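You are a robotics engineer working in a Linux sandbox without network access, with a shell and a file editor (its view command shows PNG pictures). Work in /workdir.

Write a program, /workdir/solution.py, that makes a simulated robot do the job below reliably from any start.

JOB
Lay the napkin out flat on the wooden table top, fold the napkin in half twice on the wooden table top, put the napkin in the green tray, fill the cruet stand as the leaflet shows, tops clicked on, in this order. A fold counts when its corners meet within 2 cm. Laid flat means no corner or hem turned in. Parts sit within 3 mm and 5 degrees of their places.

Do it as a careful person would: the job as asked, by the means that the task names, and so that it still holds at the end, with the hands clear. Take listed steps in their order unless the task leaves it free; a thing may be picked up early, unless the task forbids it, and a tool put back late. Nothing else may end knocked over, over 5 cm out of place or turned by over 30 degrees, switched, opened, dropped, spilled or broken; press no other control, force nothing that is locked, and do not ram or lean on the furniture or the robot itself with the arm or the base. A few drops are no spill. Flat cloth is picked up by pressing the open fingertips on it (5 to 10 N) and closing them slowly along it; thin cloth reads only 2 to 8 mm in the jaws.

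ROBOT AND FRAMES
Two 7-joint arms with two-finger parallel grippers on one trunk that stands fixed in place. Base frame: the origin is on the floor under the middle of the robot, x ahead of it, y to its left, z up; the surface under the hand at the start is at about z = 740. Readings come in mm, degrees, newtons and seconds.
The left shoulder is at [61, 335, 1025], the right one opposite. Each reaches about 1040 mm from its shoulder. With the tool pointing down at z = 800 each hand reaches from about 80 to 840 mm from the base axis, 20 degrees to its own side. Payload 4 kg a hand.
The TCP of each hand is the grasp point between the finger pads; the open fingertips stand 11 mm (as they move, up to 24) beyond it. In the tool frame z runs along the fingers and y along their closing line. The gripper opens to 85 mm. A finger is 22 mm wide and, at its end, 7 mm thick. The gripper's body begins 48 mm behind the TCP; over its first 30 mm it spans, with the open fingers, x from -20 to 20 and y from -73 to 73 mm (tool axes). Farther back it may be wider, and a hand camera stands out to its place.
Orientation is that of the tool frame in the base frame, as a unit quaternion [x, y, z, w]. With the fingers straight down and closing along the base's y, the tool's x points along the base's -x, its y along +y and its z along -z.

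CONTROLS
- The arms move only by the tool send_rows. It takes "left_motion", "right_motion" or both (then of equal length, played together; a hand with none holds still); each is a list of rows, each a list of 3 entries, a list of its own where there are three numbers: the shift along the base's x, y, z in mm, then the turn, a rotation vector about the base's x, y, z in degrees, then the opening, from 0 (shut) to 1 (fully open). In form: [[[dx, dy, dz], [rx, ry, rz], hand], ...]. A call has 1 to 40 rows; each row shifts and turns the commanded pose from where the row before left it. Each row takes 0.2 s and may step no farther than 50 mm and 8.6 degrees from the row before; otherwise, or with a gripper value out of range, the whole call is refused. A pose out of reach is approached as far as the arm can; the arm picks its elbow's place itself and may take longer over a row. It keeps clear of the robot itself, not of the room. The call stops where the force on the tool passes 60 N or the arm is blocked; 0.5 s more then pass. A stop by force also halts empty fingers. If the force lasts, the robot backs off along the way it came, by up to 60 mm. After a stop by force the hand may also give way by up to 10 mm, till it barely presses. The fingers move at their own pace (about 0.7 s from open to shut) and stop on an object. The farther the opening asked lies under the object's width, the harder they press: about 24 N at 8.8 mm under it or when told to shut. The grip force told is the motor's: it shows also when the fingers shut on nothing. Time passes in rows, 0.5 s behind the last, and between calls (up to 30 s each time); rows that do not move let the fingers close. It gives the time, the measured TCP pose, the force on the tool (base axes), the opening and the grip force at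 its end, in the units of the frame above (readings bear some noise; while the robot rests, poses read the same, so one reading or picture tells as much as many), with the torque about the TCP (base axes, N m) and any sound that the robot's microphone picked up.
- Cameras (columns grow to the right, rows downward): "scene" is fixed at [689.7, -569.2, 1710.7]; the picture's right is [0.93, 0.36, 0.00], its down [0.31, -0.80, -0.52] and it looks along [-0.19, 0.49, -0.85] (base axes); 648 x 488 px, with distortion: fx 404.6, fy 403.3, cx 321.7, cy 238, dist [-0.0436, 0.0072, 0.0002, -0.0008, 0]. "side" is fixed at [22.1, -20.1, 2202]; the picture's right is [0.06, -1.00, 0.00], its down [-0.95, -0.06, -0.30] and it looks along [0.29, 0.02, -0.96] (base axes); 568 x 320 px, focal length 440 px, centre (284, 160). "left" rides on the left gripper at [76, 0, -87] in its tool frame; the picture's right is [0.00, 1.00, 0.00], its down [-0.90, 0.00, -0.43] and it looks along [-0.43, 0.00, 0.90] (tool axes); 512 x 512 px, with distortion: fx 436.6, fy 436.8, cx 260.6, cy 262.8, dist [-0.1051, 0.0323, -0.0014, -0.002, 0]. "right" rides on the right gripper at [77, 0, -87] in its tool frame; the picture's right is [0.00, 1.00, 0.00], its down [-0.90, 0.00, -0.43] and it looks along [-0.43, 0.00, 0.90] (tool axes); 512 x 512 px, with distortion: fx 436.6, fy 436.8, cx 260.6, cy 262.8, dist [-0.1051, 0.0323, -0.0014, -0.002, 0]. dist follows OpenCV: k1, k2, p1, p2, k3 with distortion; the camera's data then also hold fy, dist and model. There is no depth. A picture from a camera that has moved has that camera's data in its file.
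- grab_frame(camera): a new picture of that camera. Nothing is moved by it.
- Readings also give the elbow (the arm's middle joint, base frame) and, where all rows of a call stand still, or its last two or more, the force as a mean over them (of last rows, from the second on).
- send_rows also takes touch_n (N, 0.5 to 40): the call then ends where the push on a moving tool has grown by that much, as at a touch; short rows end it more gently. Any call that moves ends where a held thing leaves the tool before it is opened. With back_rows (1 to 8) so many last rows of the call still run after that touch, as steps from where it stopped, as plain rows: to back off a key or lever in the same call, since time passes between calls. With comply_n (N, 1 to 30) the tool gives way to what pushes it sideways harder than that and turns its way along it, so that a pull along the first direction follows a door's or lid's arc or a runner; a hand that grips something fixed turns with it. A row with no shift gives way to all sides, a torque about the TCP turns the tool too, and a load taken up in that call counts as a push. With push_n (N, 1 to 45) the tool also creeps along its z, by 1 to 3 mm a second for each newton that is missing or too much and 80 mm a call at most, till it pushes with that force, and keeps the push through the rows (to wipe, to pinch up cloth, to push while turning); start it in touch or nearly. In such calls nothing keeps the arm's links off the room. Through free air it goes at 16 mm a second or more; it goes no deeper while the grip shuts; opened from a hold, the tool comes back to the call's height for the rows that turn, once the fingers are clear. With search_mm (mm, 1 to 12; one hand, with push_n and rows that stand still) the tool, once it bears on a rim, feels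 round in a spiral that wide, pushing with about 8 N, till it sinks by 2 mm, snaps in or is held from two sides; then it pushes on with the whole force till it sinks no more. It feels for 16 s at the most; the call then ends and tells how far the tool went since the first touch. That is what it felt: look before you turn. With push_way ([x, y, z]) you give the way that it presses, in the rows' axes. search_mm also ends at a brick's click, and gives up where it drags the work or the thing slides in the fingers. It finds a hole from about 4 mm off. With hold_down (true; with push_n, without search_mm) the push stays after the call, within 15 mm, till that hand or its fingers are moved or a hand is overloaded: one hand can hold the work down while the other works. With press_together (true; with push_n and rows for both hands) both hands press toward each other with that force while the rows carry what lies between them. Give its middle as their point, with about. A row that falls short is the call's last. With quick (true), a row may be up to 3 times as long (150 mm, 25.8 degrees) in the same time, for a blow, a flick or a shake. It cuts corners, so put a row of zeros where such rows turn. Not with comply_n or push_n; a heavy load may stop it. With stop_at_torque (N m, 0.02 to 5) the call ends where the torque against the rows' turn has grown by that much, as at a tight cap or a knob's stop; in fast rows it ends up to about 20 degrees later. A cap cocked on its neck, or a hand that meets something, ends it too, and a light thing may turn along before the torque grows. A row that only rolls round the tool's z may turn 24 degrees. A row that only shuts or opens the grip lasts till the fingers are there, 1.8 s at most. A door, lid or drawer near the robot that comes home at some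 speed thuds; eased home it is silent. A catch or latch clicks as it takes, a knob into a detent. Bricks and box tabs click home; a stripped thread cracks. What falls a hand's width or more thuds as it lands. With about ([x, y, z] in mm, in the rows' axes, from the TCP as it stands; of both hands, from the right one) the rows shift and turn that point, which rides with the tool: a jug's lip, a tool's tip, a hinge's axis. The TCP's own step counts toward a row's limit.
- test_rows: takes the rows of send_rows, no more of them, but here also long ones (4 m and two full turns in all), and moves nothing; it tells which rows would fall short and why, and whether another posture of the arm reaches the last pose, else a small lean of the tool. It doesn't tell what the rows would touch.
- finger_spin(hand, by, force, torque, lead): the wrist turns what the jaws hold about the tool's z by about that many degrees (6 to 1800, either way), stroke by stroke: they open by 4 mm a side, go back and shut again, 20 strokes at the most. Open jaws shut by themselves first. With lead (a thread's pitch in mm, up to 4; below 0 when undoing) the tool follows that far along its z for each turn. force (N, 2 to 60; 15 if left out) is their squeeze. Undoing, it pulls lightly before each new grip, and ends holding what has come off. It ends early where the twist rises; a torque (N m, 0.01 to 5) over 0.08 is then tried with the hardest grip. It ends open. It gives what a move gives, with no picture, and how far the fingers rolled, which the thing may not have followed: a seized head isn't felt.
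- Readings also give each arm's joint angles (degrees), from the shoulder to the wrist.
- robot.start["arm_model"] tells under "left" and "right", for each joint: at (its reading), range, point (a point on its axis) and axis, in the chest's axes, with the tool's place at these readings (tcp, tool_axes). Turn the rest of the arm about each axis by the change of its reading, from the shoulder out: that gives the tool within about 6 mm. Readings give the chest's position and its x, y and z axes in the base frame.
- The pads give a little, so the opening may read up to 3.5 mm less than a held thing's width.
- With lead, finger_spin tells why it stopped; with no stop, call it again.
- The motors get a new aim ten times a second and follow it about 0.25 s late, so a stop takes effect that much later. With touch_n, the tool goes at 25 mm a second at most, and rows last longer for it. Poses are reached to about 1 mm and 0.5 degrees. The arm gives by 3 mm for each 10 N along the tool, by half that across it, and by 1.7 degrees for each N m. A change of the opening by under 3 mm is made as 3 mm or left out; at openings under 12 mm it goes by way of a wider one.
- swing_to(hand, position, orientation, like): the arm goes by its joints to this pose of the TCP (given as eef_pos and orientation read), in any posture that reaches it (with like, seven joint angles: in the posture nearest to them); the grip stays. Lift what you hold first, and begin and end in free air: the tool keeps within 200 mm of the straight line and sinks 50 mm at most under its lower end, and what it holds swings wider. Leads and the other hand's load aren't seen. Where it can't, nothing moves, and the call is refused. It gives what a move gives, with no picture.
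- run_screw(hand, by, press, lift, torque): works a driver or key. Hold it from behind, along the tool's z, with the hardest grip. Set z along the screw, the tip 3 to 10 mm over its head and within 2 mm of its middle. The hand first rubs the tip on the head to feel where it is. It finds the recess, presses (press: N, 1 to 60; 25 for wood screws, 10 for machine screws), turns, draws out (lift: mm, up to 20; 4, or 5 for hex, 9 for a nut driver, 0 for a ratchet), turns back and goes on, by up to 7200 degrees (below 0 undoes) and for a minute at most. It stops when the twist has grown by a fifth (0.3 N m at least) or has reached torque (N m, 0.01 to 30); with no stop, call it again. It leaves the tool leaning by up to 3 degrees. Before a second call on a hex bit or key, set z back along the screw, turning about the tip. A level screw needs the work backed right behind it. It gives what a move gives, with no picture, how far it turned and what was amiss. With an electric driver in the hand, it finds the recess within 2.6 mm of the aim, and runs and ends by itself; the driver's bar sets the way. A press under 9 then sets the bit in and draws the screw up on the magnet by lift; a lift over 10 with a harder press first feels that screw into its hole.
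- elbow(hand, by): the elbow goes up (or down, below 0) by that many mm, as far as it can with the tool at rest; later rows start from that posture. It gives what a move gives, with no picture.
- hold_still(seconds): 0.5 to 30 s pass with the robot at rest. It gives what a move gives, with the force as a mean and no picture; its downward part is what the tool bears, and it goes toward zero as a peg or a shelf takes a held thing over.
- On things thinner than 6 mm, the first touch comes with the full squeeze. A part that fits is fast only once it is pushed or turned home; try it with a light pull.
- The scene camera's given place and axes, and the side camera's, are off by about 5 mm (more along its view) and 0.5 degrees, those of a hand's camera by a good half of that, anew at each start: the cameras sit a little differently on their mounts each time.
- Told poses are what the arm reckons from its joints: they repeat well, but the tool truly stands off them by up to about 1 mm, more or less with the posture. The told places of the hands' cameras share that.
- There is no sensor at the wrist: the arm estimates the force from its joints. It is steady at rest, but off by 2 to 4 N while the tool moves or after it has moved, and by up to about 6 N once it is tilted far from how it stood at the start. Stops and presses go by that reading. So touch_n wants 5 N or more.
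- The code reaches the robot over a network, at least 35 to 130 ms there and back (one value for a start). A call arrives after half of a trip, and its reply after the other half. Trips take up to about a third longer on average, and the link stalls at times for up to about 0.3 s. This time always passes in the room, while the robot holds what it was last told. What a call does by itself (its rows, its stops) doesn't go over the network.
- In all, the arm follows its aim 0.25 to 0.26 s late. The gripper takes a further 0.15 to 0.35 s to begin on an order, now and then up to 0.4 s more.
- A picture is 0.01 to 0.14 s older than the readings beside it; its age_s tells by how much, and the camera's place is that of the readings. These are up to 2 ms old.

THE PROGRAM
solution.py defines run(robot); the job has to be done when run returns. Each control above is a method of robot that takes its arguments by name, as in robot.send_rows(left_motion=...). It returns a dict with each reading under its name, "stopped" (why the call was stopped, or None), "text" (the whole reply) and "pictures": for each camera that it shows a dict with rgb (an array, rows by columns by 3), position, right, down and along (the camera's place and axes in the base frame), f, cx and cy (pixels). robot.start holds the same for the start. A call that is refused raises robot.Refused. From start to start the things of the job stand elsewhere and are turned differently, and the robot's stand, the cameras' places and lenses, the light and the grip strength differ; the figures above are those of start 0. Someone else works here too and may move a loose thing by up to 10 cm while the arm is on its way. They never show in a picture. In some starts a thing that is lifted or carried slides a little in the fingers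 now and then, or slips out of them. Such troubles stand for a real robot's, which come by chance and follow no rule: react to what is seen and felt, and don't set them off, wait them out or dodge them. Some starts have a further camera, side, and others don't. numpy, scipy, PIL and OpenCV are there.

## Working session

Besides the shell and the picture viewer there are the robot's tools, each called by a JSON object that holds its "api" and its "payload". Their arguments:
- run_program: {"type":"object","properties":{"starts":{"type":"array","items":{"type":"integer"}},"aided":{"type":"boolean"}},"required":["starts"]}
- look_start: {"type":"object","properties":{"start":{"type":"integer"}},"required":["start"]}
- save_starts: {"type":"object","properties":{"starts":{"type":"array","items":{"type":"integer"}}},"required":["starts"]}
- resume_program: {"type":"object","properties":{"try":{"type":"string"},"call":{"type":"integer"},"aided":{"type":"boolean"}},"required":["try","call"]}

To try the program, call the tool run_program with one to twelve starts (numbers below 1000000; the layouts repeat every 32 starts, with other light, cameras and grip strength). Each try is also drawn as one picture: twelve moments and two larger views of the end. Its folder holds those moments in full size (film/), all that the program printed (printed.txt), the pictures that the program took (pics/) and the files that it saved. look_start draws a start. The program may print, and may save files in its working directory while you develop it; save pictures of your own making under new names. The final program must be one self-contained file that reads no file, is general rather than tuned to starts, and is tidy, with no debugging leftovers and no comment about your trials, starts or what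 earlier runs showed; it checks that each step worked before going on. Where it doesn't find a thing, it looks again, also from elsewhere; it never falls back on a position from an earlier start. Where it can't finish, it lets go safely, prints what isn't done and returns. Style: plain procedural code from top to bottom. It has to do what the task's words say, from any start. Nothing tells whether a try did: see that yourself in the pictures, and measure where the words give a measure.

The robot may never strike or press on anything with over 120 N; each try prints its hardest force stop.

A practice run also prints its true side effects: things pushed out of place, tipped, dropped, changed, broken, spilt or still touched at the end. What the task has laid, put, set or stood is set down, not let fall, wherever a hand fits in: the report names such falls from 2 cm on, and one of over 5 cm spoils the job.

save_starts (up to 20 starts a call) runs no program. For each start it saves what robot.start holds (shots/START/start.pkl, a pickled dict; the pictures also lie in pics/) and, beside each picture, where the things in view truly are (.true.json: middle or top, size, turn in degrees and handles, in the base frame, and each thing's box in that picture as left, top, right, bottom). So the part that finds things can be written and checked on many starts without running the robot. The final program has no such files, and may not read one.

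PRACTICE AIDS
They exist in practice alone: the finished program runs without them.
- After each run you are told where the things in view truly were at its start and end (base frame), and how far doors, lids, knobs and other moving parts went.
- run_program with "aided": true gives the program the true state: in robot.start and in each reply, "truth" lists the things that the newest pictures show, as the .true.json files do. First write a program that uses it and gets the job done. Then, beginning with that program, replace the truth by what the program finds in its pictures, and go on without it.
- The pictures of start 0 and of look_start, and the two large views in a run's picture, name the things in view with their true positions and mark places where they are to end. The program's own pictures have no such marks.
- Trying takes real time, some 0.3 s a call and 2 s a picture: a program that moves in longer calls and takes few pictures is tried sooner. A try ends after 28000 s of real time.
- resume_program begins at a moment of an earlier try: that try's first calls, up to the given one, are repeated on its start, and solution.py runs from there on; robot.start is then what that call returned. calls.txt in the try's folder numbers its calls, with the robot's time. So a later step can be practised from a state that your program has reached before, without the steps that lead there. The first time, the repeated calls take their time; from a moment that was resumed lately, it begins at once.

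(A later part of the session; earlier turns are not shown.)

```bash
cd /workdir; mkdir -p dev view; cat > dev/mont.py <<'E'
import sys, cv2, numpy as np
def mont(files, cols, scale=1.0, out='view/m.png', labels=None):
    ims=[]
    for i,f in enumerate(files):
        im=cv2.imread(f) if isinstance(f,str) else f.copy()
        if im is None: im=np.zeros((100,100,3),np.uint8)
        if scale!=1: im=cv2.resize(im,None,fx=scale,fy=scale,interpolation=cv2.INTER_AREA if scale<1 else cv2.INTER_CUBIC)
        lab=labels[i] if labels else (f[-32:] if isinstance(f,str) else str(i))
        cv2.putText(im,str(lab),(3,14),0,0.45,(0,255,255),1)
        ims.append(im)
    h=max(i.shape[0] for i in ims); w=max(i.shape[1] for i in ims)
    rows=(len(ims)+cols-1)//cols
    M=np.zeros((rows*h,cols*w,3),np.uint8)
    for i,im in enumerate(ims):
        M[(i//cols)*h:(i//cols)*h+im.shape[0],(i%cols)*w:(i%cols)*w+im.shape[1]]=im
    cv2.imwrite(out,M)
if __name__=='__main__':
    mont(sys.argv[4:],int(sys.argv[2]),float(sys.argv[3]),sys.argv[1])
E
python3 dev/mont.py view/a.png 3 1 $(for i in 0 1 2 3 4 5 6 7 8; do echo shots/$i/pics/000_scene.png; done)
python3 - <<'E'
import json,pickle
for s in range(32):
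    t=json.load(open(f'shots/{s}/pics/000_scene.true.json'))
    st=pickle.load(open(f'shots/{s}/start.pkl','rb'))
    print('---',s,list(st['pictures']),st['left_eef_pos'],st['right_eef_pos'],st['pictures']['scene']['position'],st['pictures']['scene']['rgb'].shape, st['chest position'])
    print('   ','; '.join(f"{x['name']} {[int(v) for v in x.get('centre',x.get('top'))]} y{x.get('yaw')} t{x.get('tilt')}" for x in t['things']))
E
```

```text
--- 0 ['scene', 'right', 'left', 'side'] [449.8, 95.6, 1045.3] [461.4, -286.8, 1089.2] [ 689.7 -569.2 1710.7] (488, 648, 3) [-0.1, -0.1, 1024.9]
    napkin [419, 5, 757] yNone tNone; wooden table top [635, -135, 740] y-90.0 tNone; napkin tray [421, 302, 745] y-91.0 tNone; cruet stand [383, -164, 761] y135.0 t0; oil cruet [570, -203, 802] y-18.0 t0; vinegar cruet [731, -324, 762] y91.0 t90; cheese shaker [594, -105, 776] y-71.0 t0; chili shaker [527, -275, 784] y-90.0 t0; pourer [403, -418, 750] y-135.0 t114; pourer [420, -472, 753] y-115.0 t90; shaker top [510, -357, 756] y-90.0 t0; shaker top [528, -486, 748] y5.0 t0; white serving board [475, -275, 744] y-90.0 t0; green tray [421, 302, 751] y-91.0 t0; cruet leaflet [796, -44, 873] y-90.0 t0
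--- 1 ['scene', 'right', 'left', 'side'] [445.3, 113.1, 1092.2] [506.0, -331.8, 997.2] [ 149.2  771.5 1436.2] (488, 648, 3) [-0.0, 0.1, 1024.6]
    napkin [406, -82, 756] yNone tNone; wooden table top [585, -185, 740] y-90.0 tNone; napkin tray [325, 255, 745] y-80.0 tNone; cruet stand [368, -278, 761] y176.0 t0; oil cruet [488, -160, 794] y160.0 t0; vinegar cruet [542, -353, 802] y6.0 t0; cheese shaker [498, -258, 784] y101.0 t0; chili shaker [477, -325, 784] y-90.0 t0; pourer [355, -493, 753] y142.0 t90; pourer [343, -533, 753] y161.0 t90; shaker top [447, -532, 748] y138.0 t0; shaker top [612, -402, 752] y152.0 t12; white serving board [425, -325, 744] y-90.0 t0; cruet leaflet [753, -129, 873] y-83.0 t0; green tray [325, 255, 751] y-80.0 t0
--- 2 ['scene', 'right', 'left', 'side'] [376.1, 11.5, 1050.2] [508.8, -550.2, 1002.2] [-222.7 -772.9 1432.2] (488, 648, 3) [0.0, -0.2, 1024.9]
    napkin [413, -124, 754] yNone tNone; wooden table top [585, -285, 740] y-90.0 tNone; napkin tray [332, 219, 745] y-90.0 tNone; cruet stand [308, -381, 761] y27.0 t0; oil cruet [474, -260, 794] y125.0 t0; vinegar cruet [566, -471, 802] y-141.0 t0; cheese shaker [482, -365, 784] y81.0 t0; chili shaker [475, -497, 784] y147.0 t0; pourer [262, -571, 753] y-100.0 t90; pourer [379, -608, 753] y142.0 t90; shaker top [454, -619, 748] y133.0 t0; shaker top [585, -614, 748] y-24.0 t0; white serving board [425, -425, 744] y-90.0 t0; green tray [332, 219, 751] y-90.0 t0; cruet leaflet [756, -264, 873] y-93.0 t0
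--- 3 ['scene', 'right', 'left', 'side'] [537.6, 77.7, 1025.9] [476.4, -453.6, 1084.3] [ 438.   750.  1454.3] (488, 648, 3) [-0.0, 0.0, 1024.9]
    napkin [454, -95, 756] yNone tNone; wooden table top [585, -235, 740] y-90.0 tNone; napkin tray [356, 223, 745] y-94.0 tNone; cruet stand [308, -298, 761] y88.0 t0; oil cruet [578, -226, 794] y-173.0 t0; vinegar cruet [469, -390, 802] y-11.0 t0; cheese shaker [480, -210, 776] y92.0 t0; chili shaker [667, -467, 776] y38.0 t0; pourer [373, -429, 761] y-103.0 t90; pourer [335, -539, 753] y-107.0 t90; shaker top [453, -556, 748] y115.0 t0; shaker top [542, -434, 756] y83.0 t0; white serving board [425, -375, 744] y-90.0 t0; cruet leaflet [739, -142, 873] y-84.0 t0; green tray [356, 223, 751] y-94.0 t0
--- 4 ['scene', 'right', 'left', 'side'] [522.6, 149.1, 1014.3] [520.8, -349.4, 1023.0] [ 224.   865.1 1395.4] (488, 648, 3) [0.1, -0.0, 1024.8]
    napkin [461, 6, 759] yNone tNone; wooden table top [585, -135, 740] y-90.0 tNone; napkin tray [374, 308, 745] y-91.0 tNone; cruet stand [350, -235, 761] y-90.0 t0; oil cruet [543, -231, 802] y-113.0 t0; vinegar cruet [464, -435, 794] y-96.0 t0; cheese shaker [564, -88, 763] y-172.0 t90; chili shaker [588, -306, 784] y-71.0 t0; pourer [407, -402, 753] y77.0 t90; pourer [324, -417, 753] y16.0 t90; shaker top [460, -357, 756] y-90.0 t0; shaker top [534, -418, 748] y-119.0 t0; white serving board [425, -275, 744] y-90.0 t0; green tray [374, 308, 751] y-91.0 t0; cruet leaflet [756, -91, 873] y-89.0 t0
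--- 5 ['scene', 'right', 'left', 'side'] [537.6, 79.8, 1036.8] [398.3, -229.7, 1096.9] [ 123.9 -697.3 1588.8] (488, 648, 3) [0.1, 0.1, 1024.6]
    napkin [451, -32, 756] yNone tNone; wooden table top [635, -185, 740] y-90.0 tNone; napkin tray [379, 282, 745] y-93.0 tNone; cruet stand [365, -217, 761] y-118.0 t0; oil cruet [599, -292, 802] y-167.0 t0; vinegar cruet [745, -431, 794] y124.0 t0; cheese shaker [586, -149, 776] y121.0 t0; chili shaker [550, -526, 776] y-70.0 t0; pourer [488, -487, 753] y5.0 t90; pourer [460, -543, 753] y3.0 t90; shaker top [497, -386, 756] y-114.0 t0; shaker top [587, -377, 756] y-100.0 t0; white serving board [475, -325, 744] y-90.0 t0; green tray [379, 282, 751] y-93.0 t0; cruet leaflet [784, -156, 873] y-87.0 t0
--- 6 ['scene', 'right', 'left', 'side'] [531.3, 113.6, 991.8] [465.6, -419.6, 1021.2] [ 760.7 -653.2 1685.9] (488, 648, 3) [-0.0, -0.0, 1024.8]
    napkin [417, -41, 755] yNone tNone; wooden table top [635, -235, 740] y-90.0 tNone; napkin tray [388, 253, 745] y-79.0 tNone; cruet stand [350, -249, 760] y-54.0 t4; oil cruet [610, -295, 802] y-90.0 t0; vinegar cruet [535, -549, 794] y-174.0 t0; cheese shaker [575, -204, 776] y119.0 t0; chili shaker [653, -544, 776] y-101.0 t0; pourer [439, -419, 761] y-66.0 t90; pourer [368, -563, 753] y47.0 t90; shaker top [495, -444, 756] y77.0 t0; shaker top [606, -408, 756] y47.0 t0; white serving board [475, -375, 744] y-90.0 t0; green tray [388, 253, 751] y-79.0 t0; cruet leaflet [806, -125, 873] y-97.0 t0
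--- 7 ['scene', 'right', 'left', 'side'] [540.0, 62.2, 1083.9] [402.3, -365.1, 1090.0] [-261.4  521.2 1729.7] (488, 648, 3) [-0.1, 0.0, 1024.9]
    napkin [595, -165, 755] yNone tNone; wooden table top [735, -335, 740] y-90.0 tNone; napkin tray [493, 130, 745] y-94.0 tNone; cruet stand [444, -418, 761] y35.0 t0; oil cruet [724, -279, 794] y-40.0 t0; vinegar cruet [682, -619, 794] y0.0 t0; cheese shaker [652, -395, 784] y177.0 t0; chili shaker [627, -475, 784] y-90.0 t0; pourer [568, -707, 753] y-178.0 t90; pourer [492, -634, 753] y-155.0 t90; shaker top [610, -557, 756] y-90.0 t0; shaker top [824, -559, 748] y-23.0 t0; green tray [493, 130, 751] y-94.0 t0; white serving board [575, -475, 744] y-90.0 t0
--- 8 ['scene', 'right', 'left', 'side'] [525.3, 139.8, 1022.6] [499.7, -379.0, 1045.7] [  85.2 -714.7 1474.5] (488, 648, 3) [-0.1, 0.1, 1024.7]
    napkin [546, -46, 759] yNone tNone; wooden table top [685, -185, 740] y-90.0 tNone; napkin tray [442, 267, 745] y-95.0 tNone; cruet stand [450, -285, 761] y-90.0 t0; oil cruet [577, -160, 794] y-118.0 t0; vinegar cruet [640, -330, 802] y167.0 t0; cheese shaker [611, -254, 784] y-123.0 t0; chili shaker [783, -349, 776] y75.0 t0; pourer [381, -401, 761] y5.0 t90; pourer [420, -418, 761] y98.0 t90; shaker top [558, -343, 756] y95.0 t0; shaker top [699, -451, 752] y-119.0 t11; white serving board [525, -325, 744] y-90.0 t0; green tray [442, 267, 751] y-95.0 t0; cruet leaflet [815, -85, 873] y-90.0 t0
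--- 9 ['scene', 'right', 'left', 'side'] [537.0, 82.6, 1012.8] [506.2, -316.2, 1019.6] [-434.9  599.9 1792.3] (488, 648, 3) [0.1, 0.0, 1024.8]
    napkin [421, -14, 755] yNone tNone; wooden table top [585, -185, 740] y-90.0 tNone; napkin tray [334, 277, 745] y-86.0 tNone; cruet stand [316, -224, 761] y123.0 t0; oil cruet [470, -253, 802] y178.0 t0; vinegar cruet [676, -335, 762] y-85.0 t90; cheese shaker [497, -164, 776] y12.0 t0; chili shaker [535, -362, 784] y172.0 t0; pourer [429, -543, 753] y128.0 t90; pourer [302, -400, 761] y20.0 t90; shaker top [460, -407, 756] y-90.0 t0; shaker top [599, -511, 748] y31.0 t0; white serving board [425, -325, 744] y-90.0 t0; cruet leaflet [740, -82, 873] y-84.0 t0; green tray [334, 277, 751] y-86.0 t0
--- 10 ['scene', 'right', 'left', 'side'] [376.4, 0.0, 1040.0] [447.7, -308.3, 1079.6] [ 661.1 -653.9 1727.4] (488, 648, 3) [-0.2, 0.1, 1024.8]
    napkin [394, -68, 752] yNone tNone; wooden table top [585, -235, 740] y-90.0 tNone; napkin tray [328, 274, 745] y-82.0 tNone; cruet stand [339, -268, 761] y-60.0 t0; oil cruet [495, -268, 802] y93.0 t0; vinegar cruet [542, -593, 794] y-5.0 t0; cheese shaker [543, -182, 776] y8.0 t0; chili shaker [648, -477, 776] y18.0 t0; pourer [373, -417, 761] y96.0 t90; pourer [348, -559, 753] y-25.0 t90; shaker top [460, -457, 756] y-90.0 t0; shaker top [537, -472, 756] y19.0 t0; white serving board [425, -375, 744] y-90.0 t0; green tray [328, 274, 751] y-82.0 t0; cruet leaflet [745, -171, 873] y-88.0 t0
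--- 11 ['scene', 'right', 'left', 'side'] [425.1, 174.3, 1097.9] [479.2, -258.1, 1018.1] [ 611.3  821.7 1457.7] (488, 648, 3) [-0.1, -0.0, 1025.0]
    napkin [485, 33, 755] yNone tNone; wooden table top [635, -135, 740] y-90.0 tNone; napkin tray [394, 336, 745] y-85.0 tNone; cruet stand [382, -205, 761] y-158.0 t0; oil cruet [597, -180, 802] y-97.0 t0; vinegar cruet [556, -484, 794] y-48.0 t0; cheese shaker [572, -105, 776] y-112.0 t0; chili shaker [686, -359, 776] y-151.0 t0; pourer [393, -444, 753] y23.0 t90; pourer [429, -362, 761] y51.0 t90; shaker top [508, -355, 756] y-92.0 t0; shaker top [511, -288, 756] y104.0 t0; white serving board [476, -272, 744] y-92.0 t0; green tray [394, 336, 751] y-85.0 t0; cruet leaflet [813, -25, 873] y-83.0 t0
--- 12 ['scene', 'right', 'left', 'side'] [439.3, 136.7, 1098.4] [523.3, -264.9, 996.4] [ 625.4  773.3 1574.3] (488, 648, 3) [0.0, 0.1, 1024.7]
    napkin [481, -7, 756] yNone tNone; wooden table top [685, -135, 740] y-90.0 tNone; napkin tray [417, 305, 745] y-96.0 tNone; cruet stand [406, -177, 761] y-78.0 t0; oil cruet [662, -184, 802] y77.0 t0; vinegar cruet [660, -275, 802] y-90.0 t0; cheese shaker [573, -110, 776] y-15.0 t0; chili shaker [786, -353, 776] y8.0 t0; pourer [385, -376, 761] y-21.0 t90; pourer [509, -345, 761] y150.0 t90; shaker top [560, -357, 756] y-90.0 t0; shaker top [629, -442, 748] y48.0 t0; white serving board [525, -275, 744] y-90.0 t0; cruet leaflet [812, -60, 873] y-90.0 t0; green tray [417, 305, 751] y-96.0 t0
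--- 13 ['scene', 'right', 'left', 'side'] [537.4, 80.5, 1040.7] [450.6, -304.0, 1097.0] [ 750.5 -587.2 1691.2] (488, 648, 3) [0.1, 0.0, 1024.8]
    napkin [419, -21, 755] yNone tNone; wooden table top [585, -185, 740] y-90.0 tNone; napkin tray [312, 302, 745] y-90.0 tNone; cruet stand [304, -203, 760] y-154.0 t5; oil cruet [564, -126, 794] y116.0 t0; vinegar cruet [527, -484, 794] y85.0 t0; cheese shaker [479, -154, 776] y123.0 t0; chili shaker [691, -442, 776] y-131.0 t0; pourer [286, -336, 761] y-58.0 t90; pourer [269, -458, 753] y-135.0 t90; shaker top [449, -503, 748] y22.0 t0; shaker top [658, -345, 748] y-154.0 t0; cruet leaflet [736, -88, 873] y-89.0 t0; white serving board [425, -325, 744] y-90.0 t0; green tray [312, 302, 751] y-90.0 t0
--- 14 ['scene', 'right', 'left', 'side'] [375.8, 19.9, 1015.0] [451.1, -435.3, 1037.3] [ 741.9  535.3 1658.6] (488, 648, 3) [0.1, -0.2, 1024.9]
    napkin [450, -52, 754] yNone tNone; wooden table top [635, -235, 740] y-90.0 tNone; napkin tray [385, 245, 745] y-107.0 tNone; cruet stand [350, -339, 761] y119.0 t0; oil cruet [536, -299, 802] y-180.0 t0; vinegar cruet [706, -406, 794] y-107.0 t0; cheese shaker [507, -202, 776] y76.0 t0; chili shaker [604, -390, 784] y-15.0 t0; pourer [365, -456, 761] y71.0 t90; pourer [404, -559, 753] y-81.0 t90; shaker top [510, -457, 756] y-90.0 t0; shaker top [593, -544, 748] y58.0 t0; white serving board [475, -375, 744] y-90.0 t0; green tray [385, 245, 751] y-107.0 t0
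--- 15 ['scene', 'right', 'left', 'side'] [541.9, 42.8, 1075.6] [526.8, -409.1, 1028.6] [ 874.2  689.4 1969.7] (488, 648, 3) [-0.1, 0.1, 1024.8]
    napkin [517, -83, 754] yNone tNone; wooden table top [685, -235, 740] y-90.0 tNone; napkin tray [448, 214, 745] y-93.0 tNone; cruet stand [450, -335, 761] y-90.0 t0; oil cruet [615, -207, 794] y-108.0 t0; vinegar cruet [780, -430, 794] y12.0 t0; cheese shaker [676, -305, 784] y23.0 t0; chili shaker [567, -578, 776] y-173.0 t0; pourer [454, -444, 761] y174.0 t90; pourer [468, -510, 752] y-130.0 t119; shaker top [545, -448, 756] y101.0 t0; shaker top [569, -379, 756] y60.0 t0; white serving board [525, -375, 744] y-90.0 t0; green tray [448, 214, 751] y-93.0 t0; cruet leaflet [843, -157, 873] y-85.0 t0
--- 16 ['scene', 'right', 'left', 'side'] [440.4, 133.3, 1058.6] [470.7, -272.3, 1032.7] [ 214.   777.5 1442. ] (488, 648, 3) [-0.1, -0.0, 1024.9]
    napkin [522, -86, 760] yNone tNone; wooden table top [685, -185, 740] y-90.0 tNone; napkin tray [420, 278, 745] y-91.0 tNone; cruet stand [500, -180, 759] y71.0 t4; oil cruet [672, -271, 802] y152.0 t0; vinegar cruet [811, -365, 794] y76.0 t0; cheese shaker [667, -162, 776] y168.0 t0; chili shaker [767, -442, 776] y-91.0 t0; pourer [452, -500, 753] y-141.0 t90; pourer [505, -428, 761] y109.0 t90; shaker top [560, -407, 756] y-90.0 t0; shaker top [634, -509, 748] y158.0 t0; white serving board [525, -325, 744] y-90.0 t0; green tray [420, 278, 751] y-91.0 t0; cruet leaflet [815, -85, 873] y-90.0 t0
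--- 17 ['scene', 'right', 'left', 'side'] [543.4, 3.5, 1062.3] [450.4, -436.7, 1060.4] [ 524.6 1033.6 1623.2] (488, 648, 3) [-0.0, -0.1, 1024.8]
    napkin [438, -137, 754] yNone tNone; wooden table top [585, -285, 740] y-90.0 tNone; napkin tray [348, 163, 745] y-93.0 tNone; cruet stand [347, -292, 760] y63.0 t4; oil cruet [549, -237, 762] y-2.0 t90; vinegar cruet [673, -580, 794] y-160.0 t0; cheese shaker [477, -345, 784] y-90.0 t0; chili shaker [525, -594, 762] y1.0 t90; pourer [287, -427, 761] y86.0 t90; pourer [395, -448, 761] y38.0 t90; shaker top [447, -461, 756] y10.0 t0; shaker top [652, -463, 748] y172.0 t0; white serving board [425, -425, 744] y-90.0 t0; cruet leaflet [754, -182, 873] y-84.0 t0; green tray [348, 163, 751] y-93.0 t0
--- 18 ['scene', 'right', 'left', 'side'] [542.9, 4.5, 1087.0] [436.0, -470.6, 1050.2] [  -9.2 -776.6 1556.2] (488, 648, 3) [-0.1, 0.0, 1024.9]
    napkin [423, -193, 756] yNone tNone; wooden table top [585, -285, 740] y-90.0 tNone; napkin tray [340, 204, 745] y-102.0 tNone; cruet stand [342, -322, 761] y-55.0 t0; oil cruet [551, -329, 802] y160.0 t0; vinegar cruet [466, -624, 794] y-141.0 t0; cheese shaker [477, -345, 784] y-90.0 t0; chili shaker [570, -594, 776] y130.0 t0; pourer [315, -594, 750] y62.0 t114; pourer [393, -604, 753] y124.0 t90; shaker top [460, -507, 756] y-90.0 t0; shaker top [483, -431, 756] y-94.0 t0; white serving board [425, -425, 744] y-90.0 t0; cruet leaflet [727, -244, 873] y-91.0 t0; green tray [340, 204, 751] y-102.0 t0
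--- 19 ['scene', 'right', 'left', 'side'] [428.2, 167.5, 1093.0] [497.9, -218.5, 997.3] [ 731.7 1091.2 1674.6] (488, 648, 3) [-0.0, -0.1, 1024.8]
    napkin [503, 23, 756] yNone tNone; wooden table top [635, -135, 740] y-90.0 tNone; napkin tray [367, 357, 745] y-94.0 tNone; cruet stand [370, -175, 761] y148.0 t0; oil cruet [508, -233, 802] y-161.0 t0; vinegar cruet [705, -293, 794] y-89.0 t0; cheese shaker [561, -106, 776] y-48.0 t0; chili shaker [576, -466, 776] y37.0 t0; pourer [320, -346, 761] y51.0 t90; pourer [409, -460, 753] y-54.0 t90; shaker top [507, -310, 756] y17.0 t0; shaker top [660, -368, 753] y155.0 t13; white serving board [475, -275, 744] y-90.0 t0; cruet leaflet [785, -27, 873] y-90.0 t0; green tray [367, 357, 751] y-94.0 t0
--- 20 ['scene', 'right', 'left', 'side'] [375.9, -8.1, 1029.4] [518.3, -511.6, 1031.3] [-187.2 -702.2 1535.4] (488, 648, 3) [0.0, -0.2, 1025.0]
    napkin [489, -153, 755] yNone tNone; wooden table top [585, -285, 740] y-90.0 tNone; napkin tray [319, 152, 745] y-97.0 tNone; cruet stand [350, -385, 761] y-90.0 t0; oil cruet [577, -255, 794] y-76.0 t0; vinegar cruet [506, -443, 802] y1.0 t0; cheese shaker [468, -313, 784] y17.0 t0; chili shaker [676, -584, 776] y144.0 t0; pourer [418, -600, 753] y-32.0 t90; pourer [427, -660, 753] y43.0 t90; shaker top [460, -507, 756] y-90.0 t0; shaker top [676, -488, 748] y-134.0 t0; white serving board [425, -425, 744] y-90.0 t0; green tray [319, 152, 751] y-97.0 t0; cruet leaflet [751, -187, 873] y-96.0 t0
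--- 21 ['scene', 'right', 'left', 'side'] [448.6, 103.2, 1082.9] [529.9, -362.8, 1039.4] [ 644.4  672.3 1600. ] (488, 648, 3) [-0.0, -0.2, 1024.7]
    napkin [448, -28, 754] yNone tNone; wooden table top [685, -185, 740] y-90.0 tNone; napkin tray [458, 308, 745] y-88.0 tNone; cruet stand [450, -285, 761] y-90.0 t0; oil cruet [557, -149, 794] y-166.0 t0; vinegar cruet [580, -523, 794] y-85.0 t0; cheese shaker [644, -231, 784] y170.0 t0; chili shaker [562, -319, 784] y56.0 t0; pourer [503, -527, 753] y74.0 t90; pourer [440, -530, 753] y68.0 t90; shaker top [549, -422, 756] y5.0 t0; shaker top [764, -344, 748] y-21.0 t0; white serving board [525, -325, 744] y-90.0 t0; green tray [458, 308, 751] y-88.0 t0
--- 22 ['scene', 'right', 'left', 'side'] [425.6, 174.1, 1084.3] [500.4, -211.2, 1016.7] [ 715.3 -660.2 1602.4] (488, 648, 3) [-0.1, -0.1, 1024.9]
    napkin [564, 10, 756] yNone tNone; wooden table top [685, -135, 740] y-90.0 tNone; napkin tray [441, 361, 745] y-82.0 tNone; cruet stand [439, -182, 761] y72.0 t0; oil cruet [660, -195, 802] y-90.0 t0; vinegar cruet [627, -442, 794] y-79.0 t0; cheese shaker [584, -110, 776] y146.0 t0; chili shaker [577, -275, 784] y-90.0 t0; pourer [539, -436, 753] y-109.0 t90; pourer [402, -455, 753] y109.0 t90; shaker top [560, -357, 756] y-90.0 t0; shaker top [777, -326, 748] y-41.0 t0; white serving board [525, -275, 744] y-90.0 t0; green tray [441, 361, 751] y-82.0 t0; cruet leaflet [862, -36, 873] y-103.0 t0
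--- 23 ['scene', 'right', 'left', 'side'] [450.3, 91.1, 1031.4] [511.7, -363.0, 1019.9] [ 782.1  505.4 1652.3] (488, 648, 3) [-0.2, 0.0, 1024.9]
    napkin [594, -207, 760] yNone tNone; wooden table top [735, -285, 740] y-90.0 tNone; napkin tray [470, 215, 745] y-84.0 tNone; cruet stand [512, -316, 761] y-91.0 t0; oil cruet [727, -239, 794] y130.0 t0; vinegar cruet [846, -484, 794] y-118.0 t0; cheese shaker [694, -348, 784] y-134.0 t0; chili shaker [692, -611, 776] y51.0 t0; pourer [552, -528, 761] y94.0 t90; pourer [573, -434, 761] y142.0 t90; shaker top [610, -507, 756] y-90.0 t0; shaker top [714, -455, 756] y143.0 t0; white serving board [575, -425, 744] y-90.0 t0; green tray [470, 215, 751] y-84.0 t0
--- 24 ['scene', 'right', 'left', 'side'] [457.5, 44.3, 999.7] [471.7, -444.4, 1042.8] [ 592.1  551.4 1634.8] (488, 648, 3) [-0.0, -0.0, 1024.9]
    napkin [596, -117, 756] yNone tNone; wooden table top [735, -285, 740] y-90.0 tNone; napkin tray [472, 190, 745] y-90.0 tNone; cruet stand [506, -365, 761] y7.0 t0; oil cruet [610, -250, 794] y-97.0 t0; vinegar cruet [837, -447, 762] y-84.0 t90; cheese shaker [695, -326, 784] y150.0 t0; chili shaker [631, -453, 784] y-105.0 t0; pourer [478, -596, 753] y24.0 t90; pourer [413, -525, 761] y-95.0 t90; shaker top [610, -594, 748] y-25.0 t0; shaker top [718, -530, 756] y-31.0 t0; green tray [472, 190, 751] y-90.0 t0; white serving board [575, -425, 744] y-90.0 t0
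--- 25 ['scene', 'right', 'left', 'side'] [426.6, 172.7, 1063.8] [453.5, -300.1, 1056.8] [ 392.8  907.9 1417.6] (488, 648, 3) [-0.1, -0.2, 1024.7]
    napkin [457, 47, 755] yNone tNone; wooden table top [635, -135, 740] y-90.0 tNone; napkin tray [384, 302, 745] y-98.0 tNone; cruet stand [356, -146, 760] y151.0 t4; oil cruet [607, -213, 802] y-178.0 t0; vinegar cruet [673, -483, 794] y37.0 t0; cheese shaker [529, -105, 763] y0.0 t90; chili shaker [574, -283, 784] y55.0 t0; pourer [419, -412, 753] y125.0 t90; pourer [339, -444, 753] y-167.0 t90; shaker top [510, -357, 756] y-90.0 t0; shaker top [710, -386, 748] y161.0 t0; white serving board [475, -275, 744] y-90.0 t0; green tray [384, 302, 751] y-98.0 t0
--- 26 ['scene', 'right', 'left', 'side'] [374.3, 37.2, 1049.8] [539.2, -412.0, 1003.6] [ -24.5 -596.9 1670.8] (488, 648, 3) [0.0, -0.1, 1024.8]
    napkin [361, -59, 757] yNone tNone; wooden table top [585, -235, 740] y-90.0 tNone; napkin tray [314, 250, 745] y-84.0 tNone; cruet stand [306, -338, 761] y161.0 t0; oil cruet [561, -181, 762] y4.0 t90; vinegar cruet [555, -386, 802] y-60.0 t0; cheese shaker [489, -260, 784] y105.0 t0; chili shaker [530, -557, 762] y2.0 t90; pourer [340, -585, 753] y-108.0 t90; pourer [387, -483, 761] y26.0 t90; shaker top [449, -502, 753] y65.0 t14; shaker top [697, -467, 748] y-160.0 t0; white serving board [417, -375, 744] y-88.0 t0; cruet leaflet [748, -174, 873] y-99.0 t0; green tray [314, 250, 751] y-84.0 t0
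--- 27 ['scene', 'right', 'left', 'side'] [375.6, 22.0, 993.9] [445.3, -480.2, 1068.6] [-252.2 -798.3 1908.2] (488, 648, 3) [0.1, 0.2, 1024.7]
    napkin [443, -192, 757] yNone tNone; wooden table top [585, -285, 740] y-90.0 tNone; napkin tray [353, 199, 745] y-96.0 tNone; cruet stand [317, -294, 760] y47.0 t4; oil cruet [544, -222, 794] y62.0 t1; vinegar cruet [572, -618, 794] y-53.0 t0; cheese shaker [512, -343, 784] y93.0 t0; chili shaker [477, -425, 784] y-90.0 t0; pourer [413, -593, 753] y-125.0 t90; pourer [299, -521, 761] y131.0 t90; shaker top [460, -507, 756] y-90.0 t0; shaker top [569, -488, 756] y16.0 t0; green tray [353, 199, 751] y-96.0 t0; white serving board [425, -425, 744] y-90.0 t0
--- 28 ['scene', 'right', 'left', 'side'] [450.3, 94.5, 1073.4] [468.4, -275.9, 1005.6] [ 790.  -676.1 1683.3] (488, 648, 3) [0.1, 0.0, 1024.7]
    napkin [519, -25, 755] yNone tNone; wooden table top [685, -185, 740] y-90.0 tNone; napkin tray [419, 323, 745] y-88.0 tNone; cruet stand [434, -221, 761] y15.0 t0; oil cruet [653, -260, 802] y161.0 t0; vinegar cruet [762, -388, 794] y59.0 t0; cheese shaker [665, -132, 776] y93.0 t0; chili shaker [562, -360, 784] y174.0 t0; pourer [505, -509, 753] y-6.0 t90; pourer [382, -499, 753] y7.0 t90; shaker top [552, -422, 756] y97.0 t0; shaker top [765, -487, 748] y100.0 t0; white serving board [525, -325, 744] y-90.0 t0; green tray [419, 323, 751] y-88.0 t0; cruet leaflet [825, -107, 873] y-94.0 t0
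--- 29 ['scene', 'right', 'left', 'side'] [442.9, 126.6, 1078.8] [492.9, -388.5, 1016.0] [-135.8 -576.6 1583.3] (488, 648, 3) [-0.1, 0.1, 1024.9]
    napkin [423, -6, 755] yNone tNone; wooden table top [585, -185, 740] y-90.0 tNone; napkin tray [321, 276, 745] y-88.0 tNone; cruet stand [340, -231, 761] y-27.0 t0; oil cruet [467, -269, 802] y-173.0 t0; vinegar cruet [573, -413, 802] y-1.0 t0; cheese shaker [480, -146, 776] y153.0 t0; chili shaker [662, -360, 776] y-141.0 t0; pourer [307, -485, 753] y-2.0 t90; pourer [375, -481, 753] y144.0 t90; shaker top [450, -398, 756] y103.0 t0; shaker top [465, -536, 748] y134.0 t0; white serving board [425, -325, 744] y-90.0 t0; green tray [321, 276, 751] y-88.0 t0; cruet leaflet [747, -80, 873] y-97.0 t0
--- 30 ['scene', 'right', 'left', 'side'] [374.3, 35.8, 1044.9] [428.1, -335.5, 1092.8] [ 745.6  781.3 1426.2] (488, 648, 3) [0.1, 0.2, 1024.8]
    napkin [411, -4, 756] yNone tNone; wooden table top [585, -185, 740] y-90.0 tNone; napkin tray [342, 260, 745] y-98.0 tNone; cruet stand [308, -265, 761] y159.0 t0; oil cruet [560, -245, 802] y-90.0 t0; vinegar cruet [477, -516, 794] y113.0 t0; cheese shaker [479, -158, 776] y-154.0 t0; chili shaker [518, -321, 784] y-22.0 t0; pourer [350, -385, 761] y-103.0 t90; pourer [360, -489, 753] y-148.0 t90; shaker top [460, -407, 756] y-90.0 t0; shaker top [632, -483, 748] y54.0 t0; white serving board [425, -325, 744] y-90.0 t0; green tray [342, 260, 751] y-98.0 t0; cruet leaflet [737, -75, 873] y-85.0 t0
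--- 31 ['scene', 'right', 'left', 'side'] [543.5, 3.0, 1082.9] [460.9, -489.1, 1081.4] [ 813.1  593.4 1540. ] (488, 648, 3) [-0.1, -0.1, 1024.6]
    napkin [604, -171, 754] yNone tNone; wooden table top [735, -335, 740] y-90.0 tNone; napkin tray [476, 109, 745] y-78.0 tNone; cruet stand [445, -416, 761] y165.0 t0; oil cruet [710, -395, 802] y-90.0 t0; vinegar cruet [787, -667, 794] y81.0 t0; cheese shaker [615, -319, 776] y47.0 t0; chili shaker [611, -476, 784] y82.0 t0; pourer [415, -581, 761] y145.0 t90; pourer [575, -546, 761] y50.0 t90; shaker top [609, -642, 748] y27.0 t0; shaker top [729, -547, 756] y-117.0 t0; white serving board [575, -475, 744] y-90.0 t0; green tray [476, 109, 751] y-78.0 t0
```

View /workdir/view/a.png

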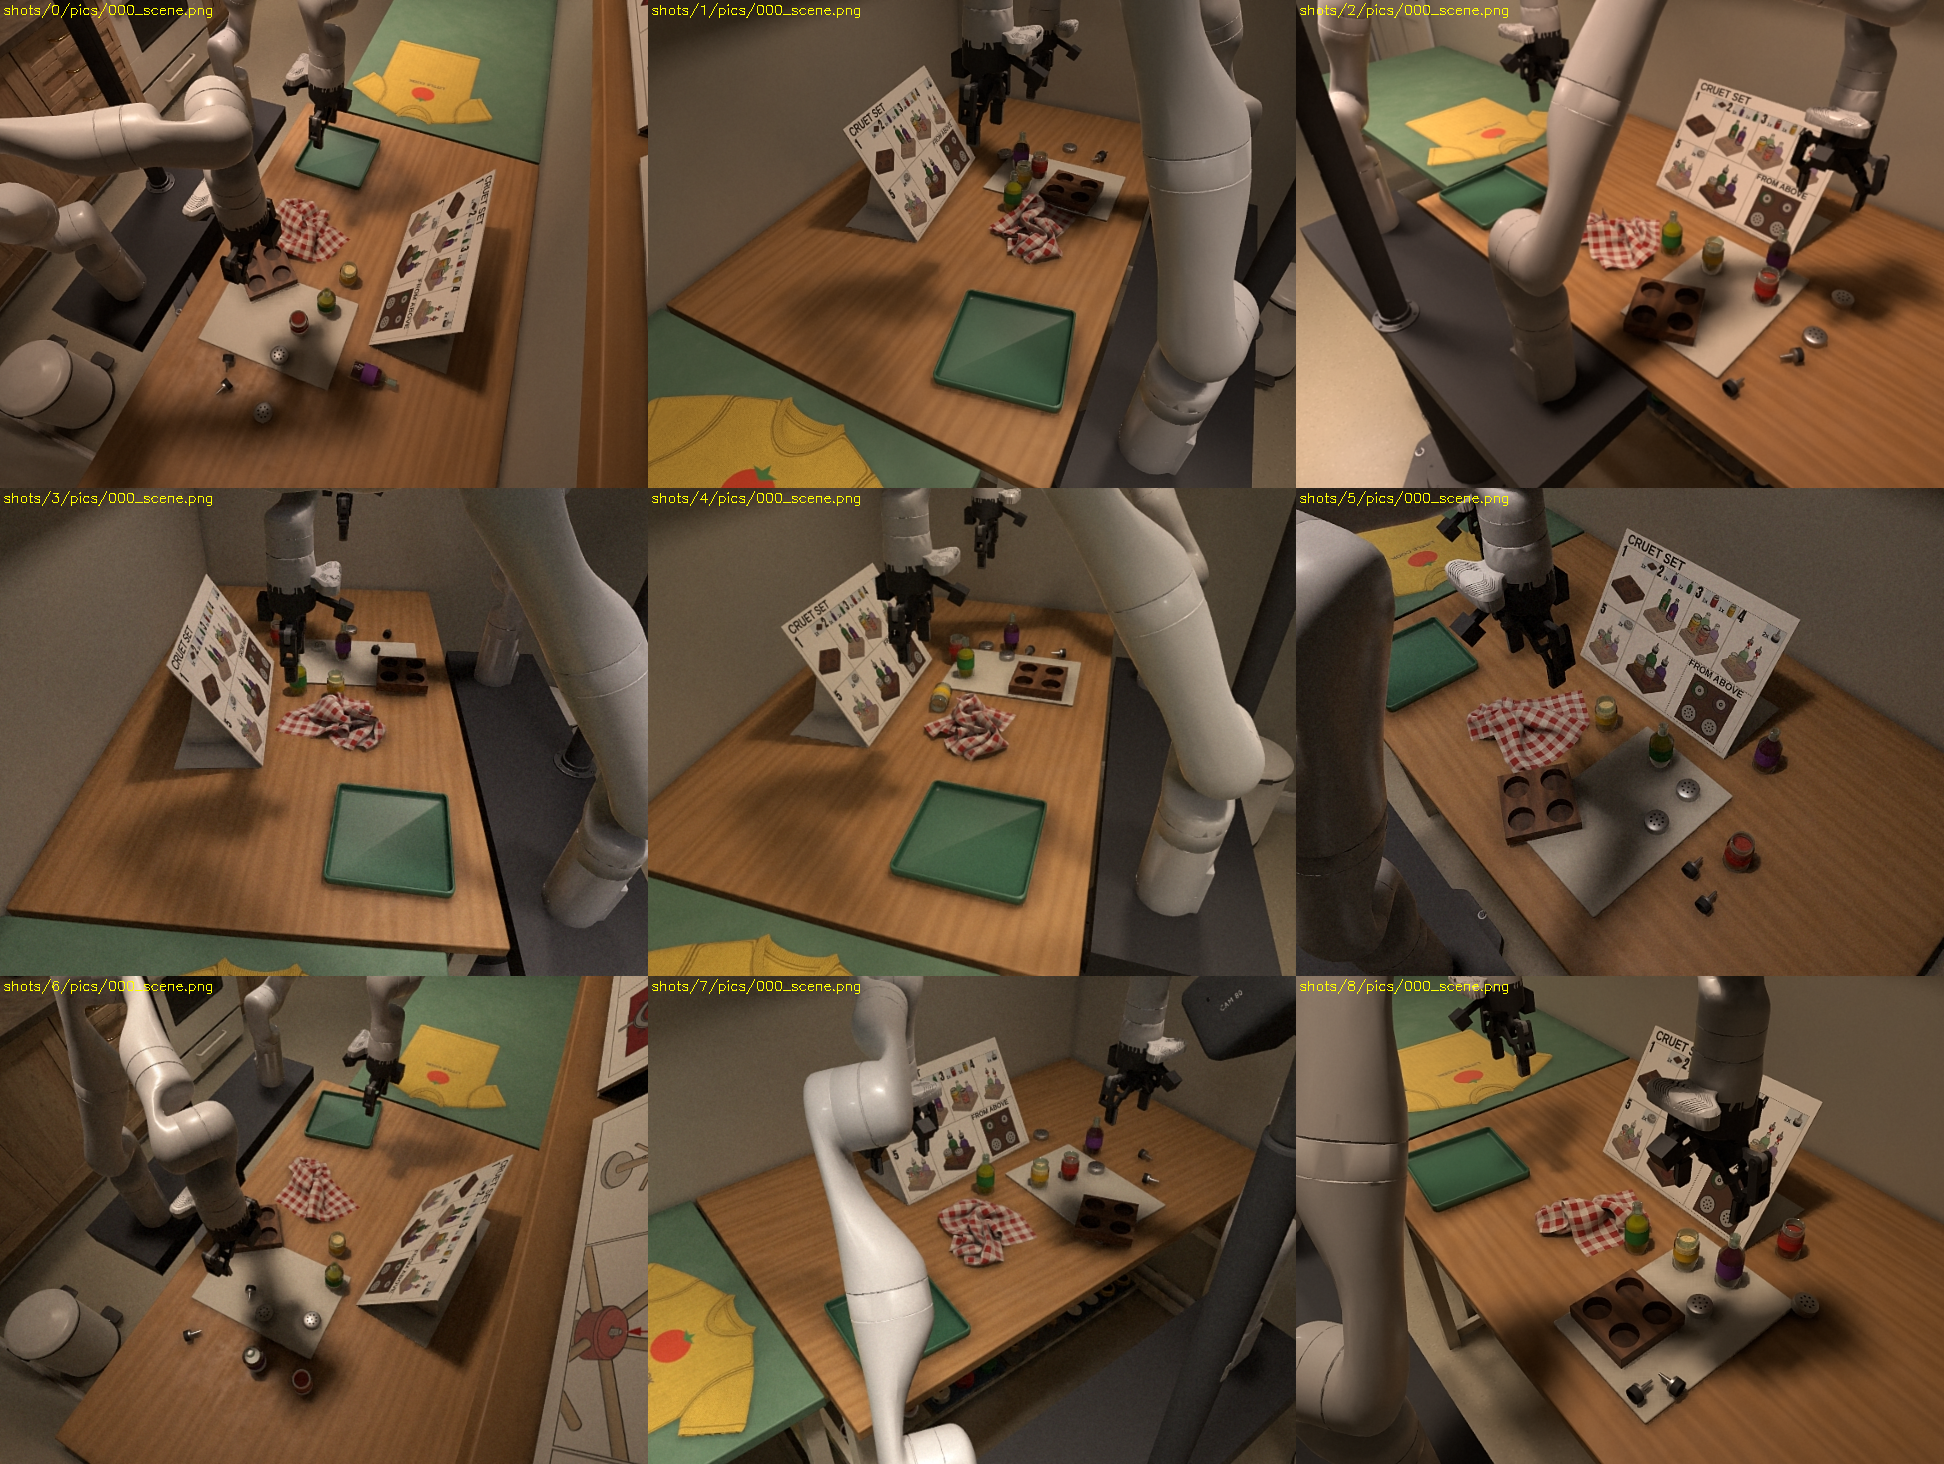

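```bash
cd /workdir; cat > dev/base0.py <<'E'
import time, pickle
import numpy as np, cv2
from scipy.spatial.transform import Rotation as Rot
DOWN = np.diag([-1.0, 1.0, -1.0])
def rot(axis, deg):
    a=np.asarray(axis,float); return Rot.from_rotvec(a/np.linalg.norm(a)*np.radians(deg)).as_matrix()
def down(yaw=0, pitch=0):
    return rot([0,0,1],yaw)@rot([0,1,0],-pitch)@DOWN
class S: pass
def init(robot):
    S.robot=robot; S.last=robot.start; S.grip={h:robot.start[h+'_opening']/85.1 for h in('left','right')}
    S.grip={h:min(1,max(0,g)) for h,g in S.grip.items()}
def pose(h):
    return np.array(S.last[h+'_eef_pos'],float), Rot.from_quat(S.last[h+'_orientation']).as_matrix()
def rows_to(h,p,R,g,n):
    p0,R0=pose(h)
    d=(np.asarray(p,float)-p0)/n; r=np.degrees(Rot.from_matrix(R@R0.T).as_rotvec())/n
    return [[d.tolist(),r.tolist(),float(g)] for _ in range(n)]
def steps(h,p,R,mm=40,deg=8):
    p0,R0=pose(h)
    return max(1,int(np.ceil(max(np.linalg.norm(p-p0)/mm,np.degrees(Rot.from_matrix(R@R0.T).magnitude())/deg))))
def move(h,p=None,R=None,g=None,mm=40,deg=8,**kw):
    p0,R0=pose(h)
    p=p0 if p is None else np.asarray(p,float); R=R0 if R is None else R
    if g is not None: S.grip[h]=g
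    rows=rows_to(h,p,R,S.grip[h],steps(h,p,R,mm,deg))
    for i in range(0,len(rows),40):
        S.last=S.robot.send_rows(**{h+'_motion':rows[i:i+40]},**kw)
        if S.last['stopped']: print('stopped',S.last['stopped']); break
    return S.last
def snap(cam,name=None):
    r=S.robot.grab_frame(camera=cam); p=r['pictures'][cam]
    if name: pickle.dump((p,r.get('truth')),open(name+'.pkl','wb'))
    return p
def thing(name,r=None):
    t=(r or S.robot.start)['truth']
    return t
E
cat dev/base0.py > solution.py; cat >> solution.py <<'E'
def run(robot):
    init(robot)
    print(robot.start['truth'])
    t=time.time()
    r=move('left',[450,0,1000],down(0,40))
    print(time.time()-t, {k:v for k,v in r.items() if k not in('pictures','truth')}, list(r.get('pictures',{})))
    t=time.time();snap('left','leaf');print(time.time()-t)
    move('left',[600,-130,900],down(0,35)); snap('left')
    move('left',[600,60,900],down(0,35)); snap('left')
    move('left',[450,200,1000],down(0,0))
    move('right',[400,-445,830],down(0,-10)); snap('right')
    move('right',[500,-420,850],down(0,-10)); snap('right')
    move('right',[500,-260,900],down(0,-10)); snap('right')
    move('right',[700,-350,880],down(0,-10)); snap('right')
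    move('right',[370,-164,900],down(0,-20)); snap('right')
    print(S.last['text'])
E
```

```text
(no output)
```

{"api": "run_program", "payload": {"starts": [0], "aided": true}}

```text
start 0: the program ran to its end; ended at 17 s after 17 calls; force stops 0; side effects: none; picture: runs/003_start0/film.png
truly, at the start (base frame, mm): napkin middle [419.0, 5.0, 757.0], its own corners [[390.0, 35.0, 741.0], [473.0, 78.0, 761.0], [559.0, 19.0, 741.0], [340.0, -84.0, 747.0]], 32% lying open; wooden table top top [635.0, -135.0, 740.0], turned -90.0 degrees; napkin tray top [421.0, 302.0, 745.0], turned -91.0 degrees; cruet stand middle [383.0, -164.0, 761.0], turned 135.0 degrees; oil cruet middle [570.0, -203.0, 802.0], turned -18.0 degrees; vinegar cruet middle [731.0, -324.0, 762.0], turned 91.0 degrees; cheese shaker middle [594.0, -105.0, 776.0], turned -71.0 degrees; chili shaker middle [527.0, -275.0, 784.0], turned -90.0 degrees; pourer middle [403.0, -418.0, 750.0], turned -135.0 degrees; pourer middle [420.0, -472.0, 753.0], turned -115.0 degrees; shaker top middle [510.0, -357.0, 756.0], turned -90.0 degrees; shaker top middle [528.0, -486.0, 748.0], turned 5.0 degrees; white serving board middle [475.0, -275.0, 744.0], turned -90.0 degrees; green tray middle [421.0, 302.0, 751.0], turned -91.0 degrees; cruet leaflet middle [796.0, -44.0, 873.0], turned -90.0 degrees
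truly, at the end (base frame, mm): napkin middle [419.0, 5.0, 757.0], its own corners [[390.0, 35.0, 741.0], [473.0, 78.0, 761.0], [559.0, 19.0, 741.0], [340.0, -84.0, 747.0]], 32% lying open; wooden table top top [635.0, -135.0, 740.0], turned -90.0 degrees; napkin tray top [421.0, 302.0, 745.0], turned -91.0 degrees; cruet stand middle [383.0, -164.0, 761.0], turned 135.0 degrees; oil cruet middle [570.0, -203.0, 802.0], turned -18.0 degrees; vinegar cruet middle [731.0, -324.0, 762.0], turned 91.0 degrees; cheese shaker middle [594.0, -105.0, 776.0], turned -71.0 degrees; chili shaker middle [527.0, -275.0, 784.0], turned -90.0 degrees; pourer middle [403.0, -418.0, 750.0], turned -135.0 degrees; pourer middle [420.0, -472.0, 753.0], turned -115.0 degrees; shaker top middle [510.0, -357.0, 756.0], turned -90.0 degrees; shaker top middle [528.0, -486.0, 748.0], turned 5.0 degrees; white serving board middle [475.0, -275.0, 744.0], turned -90.0 degrees; green tray middle [421.0, 302.0, 751.0], turned -91.0 degrees; cruet leaflet middle [796.0, -44.0, 873.0], turned -90.0 degrees
ped': None, 'text': "clock: 1.8\nleft_eef_pos: [449.8, 0.2, 999.8]\nleft_orientation: [-0.001, 0.941, 0.001, 0.339]\nleft_contact_force: [0.7, 0.6, 0.3]\nleft_wrist_torque: [-0.16, 0.14, 0.07]\nleft_opening: 85.1\nleft_gripper_force: 0.0\nleft_joint angles: [55.2, 18.2, -5.7, 108.3, 54.0, 45.8, 83.0]\nleft_elbow: [139.0, 226.1, 1425.1]\nright_eef_pos: [461.5, -286.8, 1089.1]\nright_orientation: [-0.001, 1.0, 0.0, 0.001]\nright_contact_force: [1.0, -0.1, -0.6]\nright_wrist_torque: [-0.06, -0.02, -0.17]\nright_opening: 85.1\nright_gripper_force: 0.1\nright_joint angles: [-41.1, 30.1, -78.5, 82.7, 29.5, 90.6, 144.9]\nright_elbow: [208.0, -472.9, 1392.0]\nleft joints allow a turn about the tool's z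 of: [100.0, -320.0]\nchest position: [-0.1, -0.1, 1024.9]\nchest axes: [[1.0, 0.0, 0.0], [0.0, 1.0, -0.0001], [0.0, 0.0001, 1.0]]", 'clock': 1.8, 'left_eef_pos': [449.8, 0.2, 999.8], 'left_orientation': [-0.001, 0.941, 0.001, 0.339], 'left_contact_force': [0.7, 0.6, 0.3], 'left_wrist_torque': [-0.16, 0.14, 0.07], 'left_opening': 85.1, 'left_gripper_force': 0.0, 'left_joint angles': [55.2, 18.2, -5.7, 108.3, 54.0, 45.8, 83.0], 'left_elbow': [139.0, 226.1, 1425.1], 'right_eef_pos': [461.5, -286.8, 1089.1], 'right_orientation': [-0.001, 1.0, 0.0, 0.001], 'right_contact_force': [1.0, -0.1, -0.6], 'right_wrist_torque': [-0.06, -0.02, -0.17], 'right_opening': 85.1, 'right_gripper_force': 0.1, 'right_joint angles': [-41.1, 30.1, -78.5, 82.7, 29.5, 90.6, 144.9], 'right_elbow': [208.0, -472.9, 1392.0], "left joints allow a turn about the tool's z of": [100.0, -320.0], 'chest position': [-0.1, -0.1, 1024.9], 'chest axes': [[1.0, 0.0, 0.0], [0.0, 1.0, -0.0001], [0.0, 0.0001, 1.0]]} []
1.0837092399597168
clock: 16.7
left_eef_pos: [450.9, 199.0, 1000.1]
left_orientation: [0.002, 1.0, 0.002, 0.0]
left_contact_force: [-0.3, 1.5, 0.2]
left_wrist_torque: [-0.16, -0.02, -0.05]
left_opening: 85.1
left_gripper_force: 0.0
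left_joint angles: [-4.1, 19.6, -30.8, 94.5, 10.8, 68.9, 151.1]
left_elbow: [198.0, 345.9, 1422.0]
right_eef_pos: [369.7, -163.1, 900.5]
right_orientation: [-0.002, 0.986, 0.0, -0.168]
right_contact_force: [1.2, 0.8, 1.3]
right_wrist_torque: [-0.1, 0.12, -0.03]
right_opening: 85.1
right_gripper_force: 0.1
right_joint angles: [-17.4, 49.1, -69.2, 99.3, 31.5, 77.0, 119.7]
right_elbow: [357.0, -433.0, 1305.0]
right joints allow a turn about the tool's z of: [360.0, -90.0]
chest position: [-0.1, -0.1, 1024.9]
chest axes: [[1.0, 0.0, 0.0], [0.0, 1.0, 0.0], [0.0, 0.0, 1.0]]
```

```bash
cd /workdir; ls -R runs/003_start0 | head -60; cat runs/003_start0/calls.txt | cut -c1-200| head; head -c 600 runs/003_start0/printed.txt; python3 dev/mont.py view/a.png 3 1.3 runs/003_start0/pics/*_left.png
```

```text
runs/003_start0:
calls.txt
film
film.png
leaf.pkl
pics
printed.txt
solution.py

runs/003_start0/film:
00_0s.png
01_0s.png
02_5s.png
03_5s.png
04_5s.png
05_10s.png
06_10s.png
07_17s.png
08_17s.png
09_17s.png
10_17s.png
11_17s.png

runs/003_start0/pics:
000_left.json
000_left.png
000_right.json
000_right.png
000_scene.json
000_scene.png
000_side.json
000_side.png
002_left.json
002_left.png
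004_left.json
004_left.png
007_left.json
007_left.png
010_right.json
010_right.png
013_right.json
013_right.png
015_right.json
015_right.png
017_right.json
017_right.png
020_right.json
020_right.png
1 1.8 s send_rows
2 1.8 s grab_frame
3 3.6 s send_rows
4 3.6 s grab_frame
5 5.2 s send_rows
6 5.2 s grab_frame
7 7.1 s send_rows
8 9.2 s send_rows
9 9.3 s grab_frame
10 10.4 s send_rows
[{'name': 'napkin', 'centre': [419.0, 5.0, 757.0], 'corners': [[340.0, -84.0, 747.0], [488.0, -89.0, 750.0], [559.0, 19.0, 741.0], [372.0, 92.0, 750.0]], 'top_z': 798.0, 'own_corners': [[390.0, 35.0, 741.0], [473.0, 78.0, 761.0], [559.0, 19.0, 741.0], [340.0, -84.0, 747.0]], 'lies_open': 0.32}, {'name': 'wooden table top', 'top': [635.0, -135.0, 740.0], 'size': [1280.0, 800.0], 'yaw': -90.0}, {'name': 'napkin tray', 'top': [421.0, 302.0, 745.0], 'size': [210.0, 210.0], 'yaw': -91.0}, {'name': 'cruet stand', 'centre': [383.0, -164.0, 761.0], 'size': [132.0, 132.0, 26.0], 'yaw': 135.0, 'tilt': 0
```

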